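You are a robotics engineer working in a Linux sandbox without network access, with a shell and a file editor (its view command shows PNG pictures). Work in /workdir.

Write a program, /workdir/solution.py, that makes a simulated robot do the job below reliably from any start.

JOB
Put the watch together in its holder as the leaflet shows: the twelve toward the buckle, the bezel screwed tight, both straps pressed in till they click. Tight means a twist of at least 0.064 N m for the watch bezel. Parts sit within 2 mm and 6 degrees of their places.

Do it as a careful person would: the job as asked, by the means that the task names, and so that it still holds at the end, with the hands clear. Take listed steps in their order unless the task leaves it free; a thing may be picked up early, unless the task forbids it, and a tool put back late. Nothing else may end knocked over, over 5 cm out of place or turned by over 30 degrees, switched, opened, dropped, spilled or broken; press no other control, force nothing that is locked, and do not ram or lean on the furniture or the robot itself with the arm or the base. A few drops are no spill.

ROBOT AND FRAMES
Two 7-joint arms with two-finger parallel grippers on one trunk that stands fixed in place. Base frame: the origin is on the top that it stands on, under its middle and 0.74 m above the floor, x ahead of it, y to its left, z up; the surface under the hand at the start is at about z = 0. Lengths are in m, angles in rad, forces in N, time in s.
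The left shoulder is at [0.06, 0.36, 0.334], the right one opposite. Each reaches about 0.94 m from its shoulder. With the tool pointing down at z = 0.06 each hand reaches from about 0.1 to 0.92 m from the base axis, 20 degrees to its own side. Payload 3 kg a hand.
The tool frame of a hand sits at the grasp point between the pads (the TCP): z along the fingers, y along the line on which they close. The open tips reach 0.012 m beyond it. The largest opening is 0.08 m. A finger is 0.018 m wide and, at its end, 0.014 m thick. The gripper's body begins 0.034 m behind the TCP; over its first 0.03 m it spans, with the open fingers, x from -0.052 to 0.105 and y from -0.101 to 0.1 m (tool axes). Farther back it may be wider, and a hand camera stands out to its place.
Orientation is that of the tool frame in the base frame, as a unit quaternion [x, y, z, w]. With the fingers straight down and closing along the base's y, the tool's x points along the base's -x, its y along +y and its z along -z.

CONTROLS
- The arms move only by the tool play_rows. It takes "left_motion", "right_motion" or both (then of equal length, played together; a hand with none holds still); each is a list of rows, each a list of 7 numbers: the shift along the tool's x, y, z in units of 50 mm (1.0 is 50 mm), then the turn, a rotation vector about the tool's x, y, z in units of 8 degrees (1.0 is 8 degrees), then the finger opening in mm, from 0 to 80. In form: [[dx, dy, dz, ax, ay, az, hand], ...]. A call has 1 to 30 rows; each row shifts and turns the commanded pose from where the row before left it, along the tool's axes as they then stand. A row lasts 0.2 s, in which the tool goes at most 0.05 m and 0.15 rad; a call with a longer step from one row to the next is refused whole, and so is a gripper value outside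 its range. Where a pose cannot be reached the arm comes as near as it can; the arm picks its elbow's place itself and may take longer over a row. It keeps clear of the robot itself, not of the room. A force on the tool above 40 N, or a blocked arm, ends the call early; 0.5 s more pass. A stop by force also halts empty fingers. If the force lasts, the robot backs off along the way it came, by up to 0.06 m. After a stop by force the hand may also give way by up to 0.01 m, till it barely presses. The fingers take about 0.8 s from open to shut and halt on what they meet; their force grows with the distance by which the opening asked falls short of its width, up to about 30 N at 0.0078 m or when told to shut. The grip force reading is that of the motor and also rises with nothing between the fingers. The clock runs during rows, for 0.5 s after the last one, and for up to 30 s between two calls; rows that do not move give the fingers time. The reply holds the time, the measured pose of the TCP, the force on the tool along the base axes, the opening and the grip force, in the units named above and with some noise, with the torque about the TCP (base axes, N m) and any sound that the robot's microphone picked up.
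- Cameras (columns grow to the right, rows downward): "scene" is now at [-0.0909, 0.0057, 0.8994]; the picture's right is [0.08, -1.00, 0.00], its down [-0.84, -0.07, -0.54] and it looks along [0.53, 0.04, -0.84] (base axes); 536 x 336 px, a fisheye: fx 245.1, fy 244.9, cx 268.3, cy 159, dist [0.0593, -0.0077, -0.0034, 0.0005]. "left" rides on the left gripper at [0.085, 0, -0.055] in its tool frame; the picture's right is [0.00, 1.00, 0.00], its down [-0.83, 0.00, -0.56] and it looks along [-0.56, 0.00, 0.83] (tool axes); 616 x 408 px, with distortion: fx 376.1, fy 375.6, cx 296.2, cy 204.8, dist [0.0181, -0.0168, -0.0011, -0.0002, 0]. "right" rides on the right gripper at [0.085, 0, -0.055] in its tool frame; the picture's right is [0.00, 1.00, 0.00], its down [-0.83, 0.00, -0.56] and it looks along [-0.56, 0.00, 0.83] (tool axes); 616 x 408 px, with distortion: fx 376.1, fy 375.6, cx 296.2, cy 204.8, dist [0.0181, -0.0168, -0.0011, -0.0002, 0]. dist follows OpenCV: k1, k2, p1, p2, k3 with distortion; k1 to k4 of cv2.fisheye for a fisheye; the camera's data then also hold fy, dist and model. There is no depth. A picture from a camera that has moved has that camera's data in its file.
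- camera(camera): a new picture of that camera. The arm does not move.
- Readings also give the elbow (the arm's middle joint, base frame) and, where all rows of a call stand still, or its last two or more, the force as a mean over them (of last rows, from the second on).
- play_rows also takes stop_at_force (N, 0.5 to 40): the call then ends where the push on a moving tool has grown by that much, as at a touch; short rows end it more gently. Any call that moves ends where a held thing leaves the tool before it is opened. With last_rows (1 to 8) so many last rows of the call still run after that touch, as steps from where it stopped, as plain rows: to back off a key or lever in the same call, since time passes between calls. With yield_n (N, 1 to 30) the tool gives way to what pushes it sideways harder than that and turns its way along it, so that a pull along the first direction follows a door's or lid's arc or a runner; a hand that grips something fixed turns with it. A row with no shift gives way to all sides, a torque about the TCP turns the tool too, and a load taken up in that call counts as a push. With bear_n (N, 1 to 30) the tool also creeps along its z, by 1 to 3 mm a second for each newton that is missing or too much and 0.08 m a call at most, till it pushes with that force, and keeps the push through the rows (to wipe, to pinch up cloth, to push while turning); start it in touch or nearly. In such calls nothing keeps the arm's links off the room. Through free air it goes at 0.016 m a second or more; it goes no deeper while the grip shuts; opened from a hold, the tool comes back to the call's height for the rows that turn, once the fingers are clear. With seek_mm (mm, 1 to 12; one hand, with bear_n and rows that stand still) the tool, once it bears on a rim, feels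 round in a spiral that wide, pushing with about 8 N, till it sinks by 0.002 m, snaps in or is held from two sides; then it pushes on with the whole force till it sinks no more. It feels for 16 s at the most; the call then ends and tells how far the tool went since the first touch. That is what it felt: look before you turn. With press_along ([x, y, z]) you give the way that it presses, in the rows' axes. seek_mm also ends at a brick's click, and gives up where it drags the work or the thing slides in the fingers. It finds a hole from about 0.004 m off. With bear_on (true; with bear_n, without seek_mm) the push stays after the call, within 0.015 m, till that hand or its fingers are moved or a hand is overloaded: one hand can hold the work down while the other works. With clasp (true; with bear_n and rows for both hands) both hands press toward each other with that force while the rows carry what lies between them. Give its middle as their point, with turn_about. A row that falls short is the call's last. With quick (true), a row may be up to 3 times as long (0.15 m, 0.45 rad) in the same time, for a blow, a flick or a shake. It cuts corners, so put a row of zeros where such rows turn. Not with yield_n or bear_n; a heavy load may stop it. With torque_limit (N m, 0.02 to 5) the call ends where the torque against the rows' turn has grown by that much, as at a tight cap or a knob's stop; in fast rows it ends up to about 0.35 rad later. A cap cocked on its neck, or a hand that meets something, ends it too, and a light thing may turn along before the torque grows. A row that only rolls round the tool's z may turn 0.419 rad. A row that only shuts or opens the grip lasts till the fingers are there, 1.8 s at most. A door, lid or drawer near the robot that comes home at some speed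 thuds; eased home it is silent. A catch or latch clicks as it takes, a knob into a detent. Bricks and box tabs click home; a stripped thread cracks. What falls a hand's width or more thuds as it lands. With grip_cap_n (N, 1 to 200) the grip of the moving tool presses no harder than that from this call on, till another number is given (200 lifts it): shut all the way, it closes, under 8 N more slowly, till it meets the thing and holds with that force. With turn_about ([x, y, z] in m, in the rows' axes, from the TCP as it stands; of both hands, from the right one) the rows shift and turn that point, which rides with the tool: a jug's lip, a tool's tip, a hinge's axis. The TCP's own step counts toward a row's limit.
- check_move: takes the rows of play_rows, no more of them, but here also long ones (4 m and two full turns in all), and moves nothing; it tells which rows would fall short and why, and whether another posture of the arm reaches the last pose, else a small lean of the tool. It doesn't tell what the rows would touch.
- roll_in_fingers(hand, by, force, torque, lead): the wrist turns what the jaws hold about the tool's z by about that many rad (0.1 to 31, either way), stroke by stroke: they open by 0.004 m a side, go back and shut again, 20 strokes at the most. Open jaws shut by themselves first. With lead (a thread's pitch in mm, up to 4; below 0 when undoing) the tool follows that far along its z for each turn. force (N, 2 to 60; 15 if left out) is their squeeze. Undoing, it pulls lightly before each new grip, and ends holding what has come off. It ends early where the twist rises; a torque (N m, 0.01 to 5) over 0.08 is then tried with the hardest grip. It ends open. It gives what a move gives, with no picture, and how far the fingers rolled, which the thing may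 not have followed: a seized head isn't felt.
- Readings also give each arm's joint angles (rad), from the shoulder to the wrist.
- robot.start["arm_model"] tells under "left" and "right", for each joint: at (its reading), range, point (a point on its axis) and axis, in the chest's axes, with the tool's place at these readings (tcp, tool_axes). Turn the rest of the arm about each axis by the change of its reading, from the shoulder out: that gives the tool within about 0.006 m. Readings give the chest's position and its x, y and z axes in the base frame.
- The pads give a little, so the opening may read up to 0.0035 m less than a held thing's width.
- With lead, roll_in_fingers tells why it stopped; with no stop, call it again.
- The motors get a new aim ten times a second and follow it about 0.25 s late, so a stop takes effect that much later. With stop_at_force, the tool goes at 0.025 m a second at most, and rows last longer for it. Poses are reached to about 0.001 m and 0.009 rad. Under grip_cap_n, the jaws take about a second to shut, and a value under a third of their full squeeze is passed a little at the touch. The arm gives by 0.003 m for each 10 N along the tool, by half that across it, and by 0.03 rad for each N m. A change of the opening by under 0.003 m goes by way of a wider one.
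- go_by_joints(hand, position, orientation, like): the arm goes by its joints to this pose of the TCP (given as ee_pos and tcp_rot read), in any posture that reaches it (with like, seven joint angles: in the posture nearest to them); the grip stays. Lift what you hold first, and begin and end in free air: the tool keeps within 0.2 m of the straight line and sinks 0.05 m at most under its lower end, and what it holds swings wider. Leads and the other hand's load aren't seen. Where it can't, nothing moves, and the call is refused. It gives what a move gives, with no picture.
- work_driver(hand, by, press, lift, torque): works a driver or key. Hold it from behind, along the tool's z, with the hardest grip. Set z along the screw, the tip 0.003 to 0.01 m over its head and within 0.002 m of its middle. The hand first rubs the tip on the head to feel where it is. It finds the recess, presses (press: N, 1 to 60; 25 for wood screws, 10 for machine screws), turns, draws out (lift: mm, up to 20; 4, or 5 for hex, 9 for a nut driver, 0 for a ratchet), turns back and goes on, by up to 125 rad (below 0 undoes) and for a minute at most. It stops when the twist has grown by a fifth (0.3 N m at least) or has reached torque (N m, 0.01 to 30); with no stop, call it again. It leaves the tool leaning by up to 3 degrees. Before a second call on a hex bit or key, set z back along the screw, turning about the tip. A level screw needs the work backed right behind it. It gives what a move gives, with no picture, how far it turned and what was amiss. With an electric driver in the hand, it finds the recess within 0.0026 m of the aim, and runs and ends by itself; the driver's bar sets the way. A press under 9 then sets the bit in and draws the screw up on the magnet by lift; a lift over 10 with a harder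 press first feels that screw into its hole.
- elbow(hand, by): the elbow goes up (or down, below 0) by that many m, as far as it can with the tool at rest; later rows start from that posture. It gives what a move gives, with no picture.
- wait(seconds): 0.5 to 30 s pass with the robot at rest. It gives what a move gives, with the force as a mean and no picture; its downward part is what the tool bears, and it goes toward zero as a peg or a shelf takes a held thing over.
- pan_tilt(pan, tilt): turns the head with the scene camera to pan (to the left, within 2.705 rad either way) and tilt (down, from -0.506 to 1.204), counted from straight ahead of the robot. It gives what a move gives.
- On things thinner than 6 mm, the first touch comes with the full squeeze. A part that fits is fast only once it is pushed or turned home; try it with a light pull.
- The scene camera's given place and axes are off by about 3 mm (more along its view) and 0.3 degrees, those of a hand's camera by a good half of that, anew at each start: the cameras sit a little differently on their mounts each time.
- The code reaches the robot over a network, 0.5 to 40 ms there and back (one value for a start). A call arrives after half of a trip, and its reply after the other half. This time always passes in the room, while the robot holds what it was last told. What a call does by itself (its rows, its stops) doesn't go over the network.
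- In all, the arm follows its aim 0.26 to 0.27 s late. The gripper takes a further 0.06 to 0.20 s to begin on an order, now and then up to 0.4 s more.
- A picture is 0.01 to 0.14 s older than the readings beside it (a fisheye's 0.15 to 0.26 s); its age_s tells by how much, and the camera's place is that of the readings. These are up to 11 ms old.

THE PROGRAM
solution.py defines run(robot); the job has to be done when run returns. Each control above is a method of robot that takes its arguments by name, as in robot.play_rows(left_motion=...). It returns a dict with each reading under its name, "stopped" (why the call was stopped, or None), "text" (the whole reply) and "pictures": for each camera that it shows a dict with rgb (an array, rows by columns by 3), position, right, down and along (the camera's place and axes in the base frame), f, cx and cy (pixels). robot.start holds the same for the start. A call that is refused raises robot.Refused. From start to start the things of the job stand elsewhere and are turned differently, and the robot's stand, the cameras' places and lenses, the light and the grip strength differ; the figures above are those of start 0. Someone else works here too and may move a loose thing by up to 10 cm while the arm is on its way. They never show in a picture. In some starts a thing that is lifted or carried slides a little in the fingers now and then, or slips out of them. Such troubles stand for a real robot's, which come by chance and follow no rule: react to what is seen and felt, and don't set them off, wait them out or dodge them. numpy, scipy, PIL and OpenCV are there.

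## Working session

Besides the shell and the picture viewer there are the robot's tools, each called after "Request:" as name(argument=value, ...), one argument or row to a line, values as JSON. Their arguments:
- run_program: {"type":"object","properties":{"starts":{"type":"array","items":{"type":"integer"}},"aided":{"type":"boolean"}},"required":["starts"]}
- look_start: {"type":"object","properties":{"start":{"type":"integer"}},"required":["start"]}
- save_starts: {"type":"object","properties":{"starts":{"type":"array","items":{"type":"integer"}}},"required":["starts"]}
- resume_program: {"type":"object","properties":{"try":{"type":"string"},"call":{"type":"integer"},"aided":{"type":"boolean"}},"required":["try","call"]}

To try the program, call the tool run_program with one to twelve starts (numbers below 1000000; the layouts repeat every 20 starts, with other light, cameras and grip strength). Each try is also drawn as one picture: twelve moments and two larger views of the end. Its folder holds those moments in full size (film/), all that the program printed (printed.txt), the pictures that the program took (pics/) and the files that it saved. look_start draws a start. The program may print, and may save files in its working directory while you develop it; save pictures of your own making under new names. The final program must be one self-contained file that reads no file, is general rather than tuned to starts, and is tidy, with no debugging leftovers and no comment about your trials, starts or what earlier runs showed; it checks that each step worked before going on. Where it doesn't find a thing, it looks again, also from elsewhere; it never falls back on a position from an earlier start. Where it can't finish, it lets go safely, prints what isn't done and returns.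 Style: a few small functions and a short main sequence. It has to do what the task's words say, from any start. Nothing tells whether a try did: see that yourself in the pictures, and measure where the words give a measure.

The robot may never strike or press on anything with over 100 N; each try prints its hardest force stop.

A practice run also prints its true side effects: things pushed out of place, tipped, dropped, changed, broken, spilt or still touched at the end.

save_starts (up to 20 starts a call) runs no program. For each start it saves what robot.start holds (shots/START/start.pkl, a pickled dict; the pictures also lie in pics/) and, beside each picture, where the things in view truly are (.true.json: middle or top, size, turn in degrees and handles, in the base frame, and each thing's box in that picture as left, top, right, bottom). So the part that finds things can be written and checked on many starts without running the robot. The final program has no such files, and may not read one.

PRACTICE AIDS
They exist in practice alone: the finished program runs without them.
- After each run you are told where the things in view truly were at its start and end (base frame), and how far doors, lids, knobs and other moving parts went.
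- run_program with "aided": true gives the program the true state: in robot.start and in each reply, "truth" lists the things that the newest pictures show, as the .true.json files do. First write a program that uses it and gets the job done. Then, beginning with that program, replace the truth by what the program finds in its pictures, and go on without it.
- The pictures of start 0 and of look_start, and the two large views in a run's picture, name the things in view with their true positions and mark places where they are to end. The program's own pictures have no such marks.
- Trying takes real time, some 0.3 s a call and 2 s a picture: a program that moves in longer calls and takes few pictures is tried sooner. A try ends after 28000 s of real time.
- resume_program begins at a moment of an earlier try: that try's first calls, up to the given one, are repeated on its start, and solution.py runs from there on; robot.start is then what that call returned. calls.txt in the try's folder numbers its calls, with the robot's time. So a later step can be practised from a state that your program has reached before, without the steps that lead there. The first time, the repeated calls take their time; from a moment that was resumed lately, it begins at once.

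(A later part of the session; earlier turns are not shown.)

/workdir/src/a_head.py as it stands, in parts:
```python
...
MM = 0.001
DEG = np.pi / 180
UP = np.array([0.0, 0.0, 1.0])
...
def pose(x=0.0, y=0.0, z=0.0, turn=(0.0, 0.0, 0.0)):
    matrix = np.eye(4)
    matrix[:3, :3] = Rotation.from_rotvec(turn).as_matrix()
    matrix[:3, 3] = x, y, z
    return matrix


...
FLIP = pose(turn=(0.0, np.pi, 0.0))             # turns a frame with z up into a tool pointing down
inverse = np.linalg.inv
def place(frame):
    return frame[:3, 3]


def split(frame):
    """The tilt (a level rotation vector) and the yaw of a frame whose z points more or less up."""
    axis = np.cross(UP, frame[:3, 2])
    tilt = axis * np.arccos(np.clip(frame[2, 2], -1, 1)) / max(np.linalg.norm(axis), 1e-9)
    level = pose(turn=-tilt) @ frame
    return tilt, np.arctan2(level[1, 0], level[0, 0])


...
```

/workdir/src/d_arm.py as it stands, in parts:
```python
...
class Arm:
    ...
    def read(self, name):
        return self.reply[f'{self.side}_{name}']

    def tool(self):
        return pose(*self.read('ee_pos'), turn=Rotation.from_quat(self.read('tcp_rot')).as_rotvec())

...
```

View /workdir/pics/z.png

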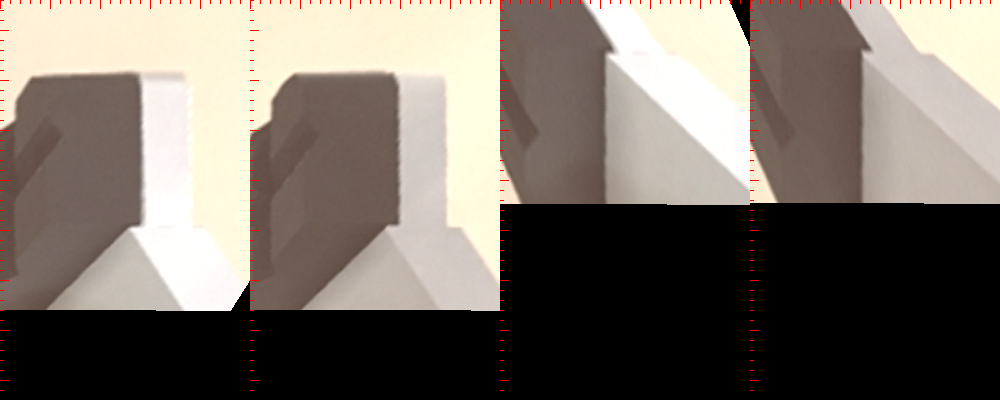

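```bash
cd /workdir; cat > src/c_view.py <<'EOF'


# ---------------------------------------------------------------- seeing

class View:
    """A picture with its camera; colours are kept as logarithms, so that contrasts do not depend on the light."""

    def __init__(self, picture, mount=np.eye(4)):
        self.picture = picture
        self.given = np.eye(4)
        self.given[:3] = np.column_stack([picture[key] for key in ('right', 'down', 'along', 'position')])
        self.frame = self.given @ mount
        self.colour = np.log(cv2.GaussianBlur(picture['rgb'].astype(np.float32), (0, 0), 0.7) + 8)
        self.clear = np.ones(self.colour.shape[:2], np.float32)

    def pixels(self, points):
        x, y, z = np.moveaxis((points - place(self.frame)) @ self.frame[:3, :3], -1, 0)
        x, y, k = x / np.maximum(z, MM), y / np.maximum(z, MM), self.picture['dist']
        square = x * x + y * y
        if self.picture['model'] == 'fisheye':
            angle = np.arctan(np.sqrt(square))
            gain = angle * np.polyval([*k[3::-1], 1], angle ** 2) / np.sqrt(square + 1e-12)
            x, y = x * gain, y * gain
        else:
            gain = np.polyval([k[4], k[1], k[0], 1], np.minimum(square, 2))
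            x, y = (x * gain + 2 * k[2] * x * y + k[3] * (square + 2 * x * x),
                    y * gain + 2 * k[3] * x * y + k[2] * (square + 2 * y * y))
        u, v = self.picture['f'] * x + self.picture['cx'], self.picture['fy'] * y + self.picture['cy']
        return np.stack([u, v], -1).astype(np.float32)

    def sample(self, points):
        return cv2.remap(self.colour, self.pixels(points), None, cv2.INTER_LINEAR, borderMode=cv2.BORDER_REPLICATE)

    def sees(self, points):
        return cv2.remap(self.clear, self.pixels(points), None, cv2.INTER_LINEAR, borderValue=0) > 0.99

    def hide_fingers(self, tool, opening):
        for side in (-1, 1):
            corners = (FINGER_HULL + [0, opening / 2, 0]) * [1, side, 1]
            outline = self.pixels(corners @ tool[:3, :3].T + place(tool))
            cv2.fillConvexPoly(self.clear, cv2.convexHull(outline.astype(np.int32)), 0)

    def agreement(self, edges, frames, reach):
        """For each frame, how well each visible edge point shows its contrast (-1 to 1). The first frame decides what is visible."""
        points, normals, depth, contrast = edges[:, :3], edges[:, 3:6], edges[:, 6], edges[:, 7:]
        camera = place(inverse(frames[0]) @ self.frame)
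        wall_shows = np.sum((camera - points) * normals, axis=1) > 0
        points = points - np.outer(wall_shows * depth, UP)
        shown = self.sees((points @ frames[0, :3, :3].T + place(frames[0]))[None])[0]
        if not shown.any():
            return np.zeros((len(frames), 0))
        reach = max(reach, np.linalg.norm(camera) / self.picture['f'])
        turns, shifts = frames[:, :3, :3].transpose(0, 2, 1), frames[:, None, :3, 3]
        inside, outside = (self.sample((points + way * reach * normals)[shown] @ turns + shifts) for way in (-1, 1))
        return np.tanh(np.sum((inside - outside) * contrast[shown], axis=-1))


def score(edges, views, frames, reach=0.7 * MM):
    found = np.hstack([view.agreement(edges, frames, reach) for view in views])
    return found.sum(axis=1) / max(found.shape[1], 0.5 * len(edges))


def fit(edges, views, guess, spread, rounds=30, count=240):
    """The frame near the guess at which the edges match the views best, and its score.

    An evolving cloud of trial frames; spread is the guess's uncertainty along and about its own axes."""
    random = np.random.default_rng(0)
    mean, cloud = np.zeros(6), np.eye(6)
    for reach in np.geomspace(1.5 * MM, 0.3 * MM, rounds):
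        trials = np.vstack([mean, random.multivariate_normal(mean, cloud, count)])
        moves = np.tile(np.eye(4), (len(trials), 1, 1))
        moves[:, :3, 3] = trials[:, :3] * spread[:3]
        moves[:, :3, :3] = Rotation.from_rotvec(trials[:, 3:] * spread[3:]).as_matrix()
        merit = score(edges, views, guess @ moves, reach) - 0.003 * np.sum(trials ** 2, axis=1)
        best = trials[np.argsort(-merit)[:count // 10]]
        cloud = 0.5 * cloud + 0.5 * (best - mean).T @ (best - mean) / len(best)
        mean = best.mean(axis=0)
    frame = guess @ pose(*mean[:3] * spread[:3], turn=mean[3:] * spread[3:])
    return frame, score(edges, views, frame[None])[0]


def within(shift, turn):
    return np.r_[np.broadcast_to(shift, 3) * MM, np.broadcast_to(turn, 3) * DEG]
EOF
cat > src/b_parts.py <<'EOF'


# ---------------------------------------------------------------- what the things look like
# An outline is a table of edge points: place, outward normal, height of the wall below it, colour contrast.

LIGHT = np.array([1.0, 1.0, 1.0])
BLUE = np.array([-3.0, 0.0, 3.0])
PINK = np.array([6.0, -6.0, 0.0])
GLASSY = np.array([-8.0, -4.0, 15.0])


def edge_table(points, normals, wall, contrast):
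    count = len(points)
    return np.column_stack([points * MM, np.broadcast_to(normals, (count, 3)), np.full(count, wall * MM), np.tile(contrast, (count, 1))])


def circle(radius, contrast, centre=(0, 0, 0), wall=0.0, hole=False, arc=(0, 360), count=48):
    angles = (arc[0] + (arc[1] - arc[0]) * (np.arange(count) + 0.5) / count) * DEG
    outward = np.column_stack([np.cos(angles), np.sin(angles), np.zeros(count)])
    return edge_table(centre + radius * outward, -outward if hole else outward, wall, contrast)


def line(start, end, outward, contrast, wall=0.0, count=8):
    return edge_table(np.linspace(start, end, count), outward, wall, contrast)


def mirrored(*edges, axis=1):
    edges = np.vstack(edges)
    image = edges.copy()
    image[:, [axis, axis + 3]] *= -1
    return np.vstack([edges, image])


OPEN_PADS = mirrored(line((9, 41.5, 10.8), (9, 48, 10.8), (0, 0, 1), -LIGHT, count=10),
                     line((9, 49.55, -3.5), (9, 49.55, 9), (0, 1, 0), -LIGHT, count=16),
                     line((8, 48.3, -4.7), (-2, 48.3, -4.7), (0, 1, 0), -LIGHT, count=12))
FINGER_HULL = MM * np.array([(10, -0.5, 12), (10, 15, 12), (-10, -0.5, 12), (-10, -0.5, -6), (13, 30, -22), (-12, 12, -22)])
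EOF
cat > dev/ld.py <<'EOF'
import sys, pickle, glob, time
exec(''.join(open(f'/workdir/src/{n}.py').read() for n in ('a_head','b_parts','c_view')))
np.set_printoptions(suppress=True, linewidth=200, precision=2)
STARTS = (20,24,34,43,51,66,79,90)
OFF = dict(case=(-0.0495,0,.041),spacer=(-0.045,0.165,.0275),movement=(.015,.1,.028),glass=(.025,0,.025),rim=(.015,-.1,.025),bezel=(-.045,-.168,.0305),buckle=(0.0795,-0.113,0.024),long=(0.0795,0.111,0.024))
def calib(s):
    v = View(s['pic'])
    seen, sc = fit(OPEN_PADS, [v], s['tool'], within(2.5, 0.2), rounds=40)
    return inverse(v.given) @ s['tool'] @ inverse(seen) @ v.given, sc
def load(k):
    S = pickle.load(open(f'/workdir/runs/022_start{k}/data.pkl','rb'))
    mv=[t for t in [x for x in S if x['tag']=='survey'][0]['truth'] if t['name']=='watch movement'][0]['centre']
    B=np.array([round((mv[0]-0.0155)/0.0125)*0.0125,mv[1]-0.1,0])
    M = {s['side']: calib(s)[0] for s in S if s['tag']=='start'}
    for s in S:
        if s['side']!='scene':
            s['view'] = View(s['pic'], M[s['side']]); s['view'].hide_fingers(s['tool'], s['opening'])
    return S, B
def u8(a): return np.clip(np.nan_to_num(a),0,255).astype(np.uint8)
def show(tiles, cols, name='/workdir/pics/z.png'):
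    tiles = [u8(t) for t in tiles]
    while len(tiles)%cols: tiles.append(np.zeros_like(tiles[0]))
    cv2.imwrite(name, np.vstack([np.hstack(tiles[i:i+cols]) for i in range(0,len(tiles),cols)])[:,:,::-1])
def top(v, frame, half, res):
    hx, hy = np.broadcast_to(half, 2)
    X, Y = np.meshgrid(np.arange(-hx, hx+res/2, res), -np.arange(-hy, hy+res/2, res))
    P = np.stack([X,Y,0*X],-1) @ frame[:3,:3].T + place(frame)
    return cv2.remap(v.picture['rgb'], v.pixels(P), None, cv2.INTER_CUBIC)
def draw(v, edges, frame, half=100, zoom=1.5):
    cam = place(inverse(frame) @ v.frame); P = edges[:,:3]-np.outer((np.sum((cam-edges[:,:3])*edges[:,3:6],1)>0)*edges[:,6], UP)
    uv = v.pixels(P @ frame[:3,:3].T + place(frame)); c = (uv.max(0)+uv.min(0))/2
    A = np.array([[zoom,0,half*zoom-zoom*c[0]],[0,zoom,half*zoom-zoom*c[1]]])
    im = cv2.warpAffine(v.picture['rgb']*(0.6+0.4*v.clear[...,None]), A, (int(2*half*zoom),)*2, flags=cv2.INTER_CUBIC); im = u8(im*1.2).copy()
    for q in uv: cv2.circle(im, tuple(np.round((A@[*q,1])*16).astype(int)), 12, (0,255,255), -1, cv2.LINE_AA, 4)
    return im
def desc(f, ref=np.zeros(3)):
    t, y = split(f); return np.r_[(place(f)-ref)*1000, t[:2]/DEG, y/DEG]
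EOF
cat > dev/t7.py <<'EOF'
exec(open('/workdir/dev/ld.py').read())
allm=[]
for k in STARTS:
    S = pickle.load(open(f'/workdir/runs/022_start{k}/data.pkl','rb'))
    for side in ('right','left'):
        L = [s for s in S if s['side']==side][:4]
        for s in L:
            t=time.time(); m, sc = calib(s)
            print(k, side, s['tag'], place(m)*1000, Rotation.from_matrix(m[:3,:3]).as_rotvec()/DEG, round(sc,2), s['opening'], round(time.time()-t,2))
EOF
python dev/t7.py
```

```text
20 right start [ 0.38 -1.08  0.94] [0.   0.03 0.04] 0.97 0.08 0.19
20 right survey [ 0.05 -2.27 -0.03] [-0.    0.01  0.02] 0.93 0.08 0.21
20 right survey [-0.17 -2.36 -0.41] [-0.   -0.03 -0.13] 0.94 0.08 0.2
20 right case [-0.89 -1.74  0.69] [0.01 0.01 0.07] 0.97 0.08 0.19
20 left start [ 0.51 -0.12  3.01] [0.01 0.04 0.06] 0.96 0.0802 0.21
20 left survey [ 0.39 -1.37  2.2 ] [-0.01  0.01  0.12] 0.91 0.0802 0.2
20 left survey [ 0.76 -0.94  2.29] [0.   0.03 0.04] 0.92 0.0802 0.2
20 left bezel [ 1.26 -0.67  2.7 ] [ 0.01 -0.01 -0.04] 0.96 0.0802 0.19
24 right start [ 1.47 -1.11 -2.98] [ 0.01 -0.01 -0.02] 0.96 0.0801 0.2
24 right survey [ 2.09 -0.15 -2.44] [-0.02 -0.02 -0.06] 0.94 0.0801 0.2
24 right survey [ 2.15 -0.31 -2.88] [0.   0.01 0.04] 0.95 0.0801 0.18
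24 right case [ 2.05 -1.   -3.  ] [ 0.   -0.    0.04] 0.96 0.0801 0.19
24 left start [ 1.07 -1.99  1.22] [ 0.02 -0.02 -0.1 ] 0.96 0.0799 0.2
24 left survey [ 1.96 -1.45  1.66] [ 0. -0.  0.] 0.93 0.0799 0.18
24 left survey [ 2.08 -1.33  1.53] [ 0.01  0.01 -0.03] 0.94 0.0799 0.21
24 left bezel [ 1.23 -1.15  1.61] [ 0.02 -0.02 -0.14] 0.97 0.0799 0.2
34 right start [-0.92 -0.95 -1.55] [ 0.01 -0.04 -0.07] 0.95 0.0801 0.22
34 right survey [-0.79  0.08 -0.85] [ 0.02 -0.01  0.02] 0.95 0.0801 0.2
34 right survey [-0.68  0.6  -1.02] [ 0.02 -0.01 -0.04] 0.91 0.0801 0.19
34 right case [-0.16 -0.78 -0.9 ] [-0.01  0.01 -0.01] 0.93 0.0801 0.18
34 left start [-1.55 -1.78  0.44] [ 0.01 -0.04 -0.14] 0.96 0.08 0.18
43 right start [-1.54 -1.14  2.58] [-0.01  0.03  0.06] 0.97 0.0798 0.2
43 right survey [-0.23 -1.93  2.38] [0.01 0.03 0.12] 0.93 0.0798 0.19
43 right survey [-0.25 -1.32  2.68] [-0.01  0.06  0.11] 0.92 0.0798 0.18
43 right case [-1.1  -2.08  2.24] [-0.    0.03  0.14] 0.97 0.0798 0.19
43 left start [ 0.92 -0.74  0.05] [ 0.   -0.02 -0.11] 0.96 0.08 0.2
51 right start [ 0.43 -0.53 -1.99] [0.01 0.04 0.1 ] 0.97 0.0798 0.18
51 right survey [ 1.45 -0.97 -2.04] [0.   0.07 0.16] 0.92 0.0798 0.19
51 right survey [ 1.14 -0.73 -2.07] [0.02 0.03 0.15] 0.93 0.0798 0.2
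51 right case [ 0.84 -1.37 -2.1 ] [-0.01  0.03  0.13] 0.96 0.0798 0.18
51 left start [0.02 0.02 2.3 ] [ 0.01 -0.02 -0.06] 0.96 0.08 0.18
66 right start [ 0.75 -1.2  -0.18] [ 0.01 -0.03 -0.12] 0.97 0.08 0.19
66 right survey [ 1.25 -0.03  0.13] [ 0.   -0.03 -0.09] 0.93 0.08 0.18
66 right survey [ 1.06 -0.5   0.62] [-0.01 -0.02 -0.12] 0.94 0.08 0.18
66 right case [ 1.95 -0.89 -0.06] [ 0.   -0.04 -0.07] 0.97 0.08 0.19
66 left start [-0.25 -1.94  2.98] [ 0.01 -0.01 -0.1 ] 0.95 0.0799 0.19
66 left survey [ 0.81 -0.99  3.32] [0.   0.01 0.07] 0.93 0.0799 0.17
66 left survey [ 0.44 -0.89  3.77] [0.02 0.   0.01] 0.93 0.0799 0.18
66 left bezel [-0.45 -1.06  3.11] [ 0.01 -0.01 -0.04] 0.96 0.0799 0.18
79 right start [ 0.93 -0.12 -1.07] [ 0.02  0.02 -0.  ] 0.97 0.0799 0.18
79 right survey [ 0.16 -1.34 -1.87] [ 0.   -0.01 -0.06] 0.93 0.0799 0.18
79 right survey [ 0.32 -1.09 -1.82] [-0.   -0.   -0.07] 0.94 0.0799 0.19
79 right case [ 0.23 -0.43 -1.49] [-0.01 -0.04 -0.07] 0.95 0.0799 0.19
79 left start [-0.12 -0.39  0.18] [0.01 0.01 0.08] 0.91 0.0798 0.18
79 left survey [-0.69 -1.09 -0.42] [ 0.01 -0.01  0.1 ] 0.93 0.0798 0.18
79 left survey [-0.53 -1.01 -0.51] [ 0.01 -0.04 -0.09] 0.94 0.0798 0.19
79 left bezel [-0.07 -1.16 -0.24] [ 0.01 -0.   -0.02] 0.97 0.0798 0.18
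90 right start [ 1.17 -0.34  1.76] [ 0.01 -0.03  0.  ] 0.96 0.0797 0.18
90 right survey [ 2.7  -0.8   1.21] [-0.   -0.    0.02] 0.95 0.0797 0.19
90 right survey [ 2.36 -0.96  1.33] [-0.   -0.03 -0.15] 0.89 0.0797 0.18
90 right case [ 1.56 -1.44  0.93] [ 0.01  0.01 -0.01] 0.94 0.0797 0.18
90 left start [-1.49 -2.87  1.55] [-0.    0.01  0.11] 0.96 0.0799 0.19
```

```bash
cd /workdir; cat > dev/t7.py <<'EOF'
exec(open('/workdir/dev/ld.py').read())
for k in STARTS[:3]:
    S = pickle.load(open(f'/workdir/runs/022_start{k}/data.pkl','rb'))
    for side in ('right',):
        L = [s for s in S if s['side']==side][:9]
        for s in L:
            v = View(s['pic']); g = inverse(s['tool'])@v.given
            m, sc = calib(s); c = g@m
            print(k, side, s['tag'].ljust(8), int(split(s['tool']@FLIP)[1]/DEG), 'given', place(g)*1000, Rotation.from_matrix(g[:3,:3]).as_euler('xyz', True), 'fitted', place(c)*1000, Rotation.from_matrix(c[:3,:3]).as_euler('xyz', True))
EOF
python dev/t7.py
```

```text
20 right start    0 given [ 86.   -0.3 -54.7] [-34.3   -0.04  89.99] fitted [ 86.36   0.08 -53.31] [-34.29   0.01  90.01]
20 right survey   179 given [ 84.41   0.   -54.73] [-34.16   0.01  90.  ] fitted [ 86.3    0.05 -53.49] [-34.16   0.03  90.02]
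20 right survey   -179 given [ 84.1   0.2 -54.5] [-34.13   0.09  90.08] fitted [ 86.28   0.04 -53.52] [-34.13  -0.    89.99]
20 right case     89 given [ 85.34   1.04 -54.94] [-34.23  -0.07  89.98] fitted [ 86.39   0.15 -53.39] [-34.22  -0.02  90.03]
20 right case     89 given [ 85.09   0.73 -54.78] [-34.15  -0.08  90.03] fitted [ 86.25   0.19 -53.52] [-34.15  -0.06  90.04]
20 right spacer   135 given [ 84.55   0.5  -54.53] [-34.1   -0.03  90.03] fitted [ 86.15   0.14 -53.6 ] [-34.09  -0.    90.04]
20 right spacer   135 given [ 84.45   0.7  -54.53] [-34.16  -0.05  90.02] fitted [ 86.21   0.13 -53.52] [-34.15  -0.01  90.03]
20 right movement 89 given [ 84.89   0.63 -54.68] [-34.13  -0.04  89.96] fitted [ 86.17   0.02 -53.57] [-34.11   0.01  89.99]
20 right movement 90 given [ 85.22   1.07 -54.62] [-34.23  -0.13  90.06] fitted [ 86.3    0.31 -53.43] [-34.22  -0.07  90.1 ]
24 right start    0 given [ 84.6   0.1 -55. ] [-34.25   0.01  89.99] fitted [ 87.2    1.57 -56.84] [-34.24  -0.01  89.97]
24 right survey   -179 given [ 85.58  -0.48 -55.04] [-34.12   0.04  90.04] fitted [ 87.08   1.61 -56.98] [-34.14  -0.01  90.  ]
24 right survey   179 given [ 85.31  -0.56 -54.63] [-34.24  -0.06  89.94] fitted [ 87.19   1.59 -56.83] [-34.24  -0.02  89.97]
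24 right case     90 given [ 84.52  -0.28 -55.12] [-34.1   -0.07  90.02] fitted [ 87.03   1.78 -57.04] [-34.1   -0.05  90.05]
24 right case     90 given [ 84.42  -0.26 -54.92] [-34.11  -0.05  90.01] fitted [ 87.05   1.68 -57.  ] [-34.12  -0.04  90.02]
24 right spacer   134 given [ 85.09  -0.63 -54.79] [-34.27   0.01  90.01] fitted [ 87.22   1.57 -56.79] [-34.27  -0.01  89.98]
24 right spacer   134 given [ 85.1   -0.93 -55.04] [-34.16   0.03  89.91] fitted [ 87.14   1.38 -56.91] [-34.19   0.05  89.9 ]
24 right movement 90 given [ 84.69  -0.5  -55.08] [-34.24  -0.01  90.  ] fitted [ 87.17   1.6  -56.84] [-34.24  -0.01  89.99]
24 right movement 90 given [ 84.46  -0.28 -54.76] [-34.22  -0.04  89.99] fitted [ 87.14   1.65 -56.89] [-34.21  -0.02  90.01]
34 right start    0 given [ 84.3   0.1 -54.9] [-34.17   0.09  89.98] fitted [ 85.96  -0.82 -55.65] [-34.16   0.02  89.94]
34 right survey   179 given [ 85.6   0.1 -54.8] [-34.26   0.01  89.98] fitted [ 86.01  -0.69 -55.55] [-34.25   0.01  90.  ]
34 right survey   -179 given [ 85.98   0.12 -54.34] [-34.26  -0.05  90.04] fitted [ 86.06  -0.56 -55.52] [-34.23  -0.08  90.01]
34 right case     90 given [ 84.92  -0.58 -55.22] [-34.25  -0.    89.98] fitted [ 86.07  -0.74 -55.52] [-34.27  -0.    89.97]
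34 right case     90 given [ 85.42  -0.76 -55.02] [-34.24   0.05  90.  ] fitted [ 86.06  -0.82 -55.55] [-34.21  -0.02  89.91]
34 right spacer   134 given [ 85.57  -0.68 -55.09] [-34.25   0.04  89.96] fitted [ 86.    -0.79 -55.53] [-34.25  -0.02  89.93]
34 right spacer   134 given [ 85.8   -0.45 -54.74] [-34.3    0.01  89.99] fitted [ 86.05  -0.74 -55.49] [-34.29  -0.02  89.95]
34 right movement 90 given [ 85.06  -0.6  -54.86] [-34.25  -0.02  90.02] fitted [ 86.04  -0.64 -55.52] [-34.25  -0.03  90.  ]
34 right movement 90 given [ 84.66  -0.5  -54.76] [-34.21   0.03  89.96] fitted [ 85.97  -0.79 -55.62] [-34.2   -0.    89.93]
```

```bash
cd /workdir && ls -la . src dev runs && cat src/a_head.py src/b_parts.py src/c_view.py
```

```text
.:
total 40
drwxr-xr-x  8 agent agent 4096 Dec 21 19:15 .
drwxr-xr-x 22 root  root  4096 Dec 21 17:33 ..
drwxr-xr-x  2 agent agent 4096 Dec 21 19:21 dev
drwxr-xr-x  2 agent agent 4096 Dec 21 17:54 pics
drwxr-xr-x 30 agent agent 4096 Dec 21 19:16 runs
drwxr-xr-x 22 agent agent 4096 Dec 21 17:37 shots
-rw-r--r--  1 agent agent 7633 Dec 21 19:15 solution.py
drwxr-xr-x  2 agent agent 4096 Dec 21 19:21 src
drwxr-xr-x  3 agent agent 4096 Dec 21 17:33 start0

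dev:
total 56
drwxr-xr-x 2 agent agent 4096 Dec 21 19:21 .
drwxr-xr-x 8 agent agent 4096 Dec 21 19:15 ..
-rw-r--r-- 1 agent agent  176 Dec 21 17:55 fix0R.npy
-rw-r--r-- 1 agent agent 3150 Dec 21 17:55 geo.py
-rw-r--r-- 1 agent agent 2427 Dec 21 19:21 ld.py
-rw-r--r-- 1 agent agent 1691 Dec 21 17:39 lib0.py
-rw-r--r-- 1 agent agent 4019 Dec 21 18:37 lib1.py
-rw-r--r-- 1 agent agent 1939 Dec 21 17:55 t1.py
-rw-r--r-- 1 agent agent  221 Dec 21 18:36 t2.py
-rw-r--r-- 1 agent agent  433 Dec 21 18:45 t3.py
-rw-r--r-- 1 agent agent  388 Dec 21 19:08 t4.py
-rw-r--r-- 1 agent agent  743 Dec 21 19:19 t5.py
-rw-r--r-- 1 agent agent 1200 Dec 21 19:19 t6.py
-rw-r--r-- 1 agent agent  569 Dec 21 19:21 t7.py

runs:
total 120
drwxr-xr-x 30 agent agent 4096 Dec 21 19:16 .
drwxr-xr-x  8 agent agent 4096 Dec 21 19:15 ..
drwxr-xr-x  3 agent agent 4096 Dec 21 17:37 002_start1
drwxr-xr-x  4 agent agent 4096 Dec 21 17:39 003_start0
drwxr-xr-x  4 agent agent 4096 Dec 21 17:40 004_start0
drwxr-xr-x  4 agent agent 4096 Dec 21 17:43 005_start0
drwxr-xr-x  4 agent agent 4096 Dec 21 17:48 006_start0
drwxr-xr-x  4 agent agent 4096 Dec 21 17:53 007_start0
drwxr-xr-x  4 agent agent 4096 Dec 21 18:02 008_start8
drwxr-xr-x  4 agent agent 4096 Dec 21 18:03 009_start8
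drwxr-xr-x  4 agent agent 4096 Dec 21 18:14 010_start8
drwxr-xr-x  4 agent agent 4096 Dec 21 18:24 011_start8
drwxr-xr-x  4 agent agent 4096 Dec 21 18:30 012_start8
drwxr-xr-x  4 agent agent 4096 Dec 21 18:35 013_start8
drwxr-xr-x  4 agent agent 4096 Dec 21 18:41 014_start8
drwxr-xr-x  4 agent agent 4096 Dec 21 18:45 015_start8
drwxr-xr-x  4 agent agent 4096 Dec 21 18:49 016_start8
drwxr-xr-x  4 agent agent 4096 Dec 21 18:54 017_start8
drwxr-xr-x  4 agent agent 4096 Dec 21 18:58 018_start8
drwxr-xr-x  4 agent agent 4096 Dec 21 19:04 019_start8
drwxr-xr-x  4 agent agent 4096 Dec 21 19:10 020_start0
drwxr-xr-x  4 agent agent 4096 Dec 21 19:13 021_start4
drwxr-xr-x  4 agent agent 4096 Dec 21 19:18 022_start20
drwxr-xr-x  4 agent agent 4096 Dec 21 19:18 022_start24
drwxr-xr-x  4 agent agent 4096 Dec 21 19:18 022_start34
drwxr-xr-x  4 agent agent 4096 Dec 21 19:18 022_start43
drwxr-xr-x  4 agent agent 4096 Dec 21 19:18 022_start51
drwxr-xr-x  4 agent agent 4096 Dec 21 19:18 022_start66
drwxr-xr-x  4 agent agent 4096 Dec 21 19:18 022_start79
drwxr-xr-x  4 agent agent 4096 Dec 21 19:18 022_start90

src:
total 32
drwxr-xr-x 2 agent agent 4096 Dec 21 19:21 .
drwxr-xr-x 8 agent agent 4096 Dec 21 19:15 ..
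-rw-r--r-- 1 agent agent 1480 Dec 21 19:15 a_head.py
-rw-r--r-- 1 agent agent 1610 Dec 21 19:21 b_parts.py
-rw-r--r-- 1 agent agent 4434 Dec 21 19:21 c_view.py
-rw-r--r-- 1 agent agent 4361 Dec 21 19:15 d_arm.py
"""Assembles the watch in its holder: spacer, movement, dial rim, glass, bezel, then both straps."""
import cv2
import numpy as np
from scipy.spatial.transform import Rotation

MM = 0.001
DEG = np.pi / 180
UP = np.array([0.0, 0.0, 1.0])
TIP = 12 * MM                                   # the fingertips reach this far beyond the TCP


class Trouble(Exception):
    """A step cannot go on as planned."""


# ---------------------------------------------------------------- poses (4 x 4 matrices)

def pose(x=0.0, y=0.0, z=0.0, turn=(0.0, 0.0, 0.0)):
    matrix = np.eye(4)
    matrix[:3, :3] = Rotation.from_rotvec(turn).as_matrix()
    matrix[:3, 3] = x, y, z
    return matrix


def spin(angle):
    return pose(turn=angle * UP)


FLIP = pose(turn=(0.0, np.pi, 0.0))             # turns a frame with z up into a tool pointing down
inverse = np.linalg.inv


def place(frame):
    return frame[:3, 3]


def split(frame):
    """The tilt (a level rotation vector) and the yaw of a frame whose z points more or less up."""
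    axis = np.cross(UP, frame[:3, 2])
    tilt = axis * np.arccos(np.clip(frame[2, 2], -1, 1)) / max(np.linalg.norm(axis), 1e-9)
    level = pose(turn=-tilt) @ frame
    return tilt, np.arctan2(level[1, 0], level[0, 0])


def tool_at(point, yaw, tilt=(0.0, 0.0, 0.0)):
    return pose(*point, turn=tilt) @ spin(yaw) @ FLIP


def at_height(frame, z):
    return pose(z=z - frame[2, 3]) @ frame


def wrap(angle):
    return (angle + np.pi) % (2 * np.pi) - np.pi


# ---------------------------------------------------------------- what the things look like
# An outline is a table of edge points: place, outward normal, height of the wall below it, colour contrast.

LIGHT = np.array([1.0, 1.0, 1.0])
BLUE = np.array([-3.0, 0.0, 3.0])
PINK = np.array([6.0, -6.0, 0.0])
GLASSY = np.array([-8.0, -4.0, 15.0])


def edge_table(points, normals, wall, contrast):
    count = len(points)
    return np.column_stack([points * MM, np.broadcast_to(normals, (count, 3)), np.full(count, wall * MM), np.tile(contrast, (count, 1))])


def circle(radius, contrast, centre=(0, 0, 0), wall=0.0, hole=False, arc=(0, 360), count=48):
    angles = (arc[0] + (arc[1] - arc[0]) * (np.arange(count) + 0.5) / count) * DEG
    outward = np.column_stack([np.cos(angles), np.sin(angles), np.zeros(count)])
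    return edge_table(centre + radius * outward, -outward if hole else outward, wall, contrast)


def line(start, end, outward, contrast, wall=0.0, count=8):
    return edge_table(np.linspace(start, end, count), outward, wall, contrast)


def mirrored(*edges, axis=1):
    edges = np.vstack(edges)
    image = edges.copy()
    image[:, [axis, axis + 3]] *= -1
    return np.vstack([edges, image])


OPEN_PADS = mirrored(line((9, 41.5, 10.8), (9, 48, 10.8), (0, 0, 1), -LIGHT, count=10),
                     line((9, 49.55, -3.5), (9, 49.55, 9), (0, 1, 0), -LIGHT, count=16),
                     line((8, 48.3, -4.7), (-2, 48.3, -4.7), (0, 1, 0), -LIGHT, count=12))
FINGER_HULL = MM * np.array([(10, -0.5, 12), (10, 15, 12), (-10, -0.5, 12), (-10, -0.5, -6), (13, 30, -22), (-12, 12, -22)])


# ---------------------------------------------------------------- seeing

class View:
    """A picture with its camera; colours are kept as logarithms, so that contrasts do not depend on the light."""

    def __init__(self, picture, mount=np.eye(4)):
        self.picture = picture
        self.given = np.eye(4)
        self.given[:3] = np.column_stack([picture[key] for key in ('right', 'down', 'along', 'position')])
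        self.frame = self.given @ mount
        self.colour = np.log(cv2.GaussianBlur(picture['rgb'].astype(np.float32), (0, 0), 0.7) + 8)
        self.clear = np.ones(self.colour.shape[:2], np.float32)

    def pixels(self, points):
        x, y, z = np.moveaxis((points - place(self.frame)) @ self.frame[:3, :3], -1, 0)
        x, y, k = x / np.maximum(z, MM), y / np.maximum(z, MM), self.picture['dist']
        square = x * x + y * y
        if self.picture['model'] == 'fisheye':
            angle = np.arctan(np.sqrt(square))
            gain = angle * np.polyval([*k[3::-1], 1], angle ** 2) / np.sqrt(square + 1e-12)
            x, y = x * gain, y * gain
        else:
            gain = np.polyval([k[4], k[1], k[0], 1], np.minimum(square, 2))
            x, y = (x * gain + 2 * k[2] * x * y + k[3] * (square + 2 * x * x),
                    y * gain + 2 * k[3] * x * y + k[2] * (square + 2 * y * y))
        u, v = self.picture['f'] * x + self.picture['cx'], self.picture['fy'] * y + self.picture['cy']
        return np.stack([u, v], -1).astype(np.float32)

    def sample(self, points):
        return cv2.remap(self.colour, self.pixels(points), None, cv2.INTER_LINEAR, borderMode=cv2.BORDER_REPLICATE)

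    def sees(self, points):
        return cv2.remap(self.clear, self.pixels(points), None, cv2.INTER_LINEAR, borderValue=0) > 0.99

    def hide_fingers(self, tool, opening):
        for side in (-1, 1):
            corners = (FINGER_HULL + [0, opening / 2, 0]) * [1, side, 1]
            outline = self.pixels(corners @ tool[:3, :3].T + place(tool))
            cv2.fillConvexPoly(self.clear, cv2.convexHull(outline.astype(np.int32)), 0)

    def agreement(self, edges, frames, reach):
        """For each frame, how well each visible edge point shows its contrast (-1 to 1). The first frame decides what is visible."""
        points, normals, depth, contrast = edges[:, :3], edges[:, 3:6], edges[:, 6], edges[:, 7:]
        camera = place(inverse(frames[0]) @ self.frame)
        wall_shows = np.sum((camera - points) * normals, axis=1) > 0
        points = points - np.outer(wall_shows * depth, UP)
        shown = self.sees((points @ frames[0, :3, :3].T + place(frames[0]))[None])[0]
        if not shown.any():
            return np.zeros((len(frames), 0))
        reach = max(reach, np.linalg.norm(camera) / self.picture['f'])
        turns, shifts = frames[:, :3, :3].transpose(0, 2, 1), frames[:, None, :3, 3]
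        inside, outside = (self.sample((points + way * reach * normals)[shown] @ turns + shifts) for way in (-1, 1))
        return np.tanh(np.sum((inside - outside) * contrast[shown], axis=-1))


def score(edges, views, frames, reach=0.7 * MM):
    found = np.hstack([view.agreement(edges, frames, reach) for view in views])
    return found.sum(axis=1) / max(found.shape[1], 0.5 * len(edges))


def fit(edges, views, guess, spread, rounds=30, count=240):
    """The frame near the guess at which the edges match the views best, and its score.

    An evolving cloud of trial frames; spread is the guess's uncertainty along and about its own axes."""
    random = np.random.default_rng(0)
    mean, cloud = np.zeros(6), np.eye(6)
    for reach in np.geomspace(1.5 * MM, 0.3 * MM, rounds):
        trials = np.vstack([mean, random.multivariate_normal(mean, cloud, count)])
        moves = np.tile(np.eye(4), (len(trials), 1, 1))
        moves[:, :3, 3] = trials[:, :3] * spread[:3]
        moves[:, :3, :3] = Rotation.from_rotvec(trials[:, 3:] * spread[3:]).as_matrix()
        merit = score(edges, views, guess @ moves, reach) - 0.003 * np.sum(trials ** 2, axis=1)
        best = trials[np.argsort(-merit)[:count // 10]]
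        cloud = 0.5 * cloud + 0.5 * (best - mean).T @ (best - mean) / len(best)
        mean = best.mean(axis=0)
    frame = guess @ pose(*mean[:3] * spread[:3], turn=mean[3:] * spread[3:])
    return frame, score(edges, views, frame[None])[0]


def within(shift, turn):
    return np.r_[np.broadcast_to(shift, 3) * MM, np.broadcast_to(turn, 3) * DEG]
```

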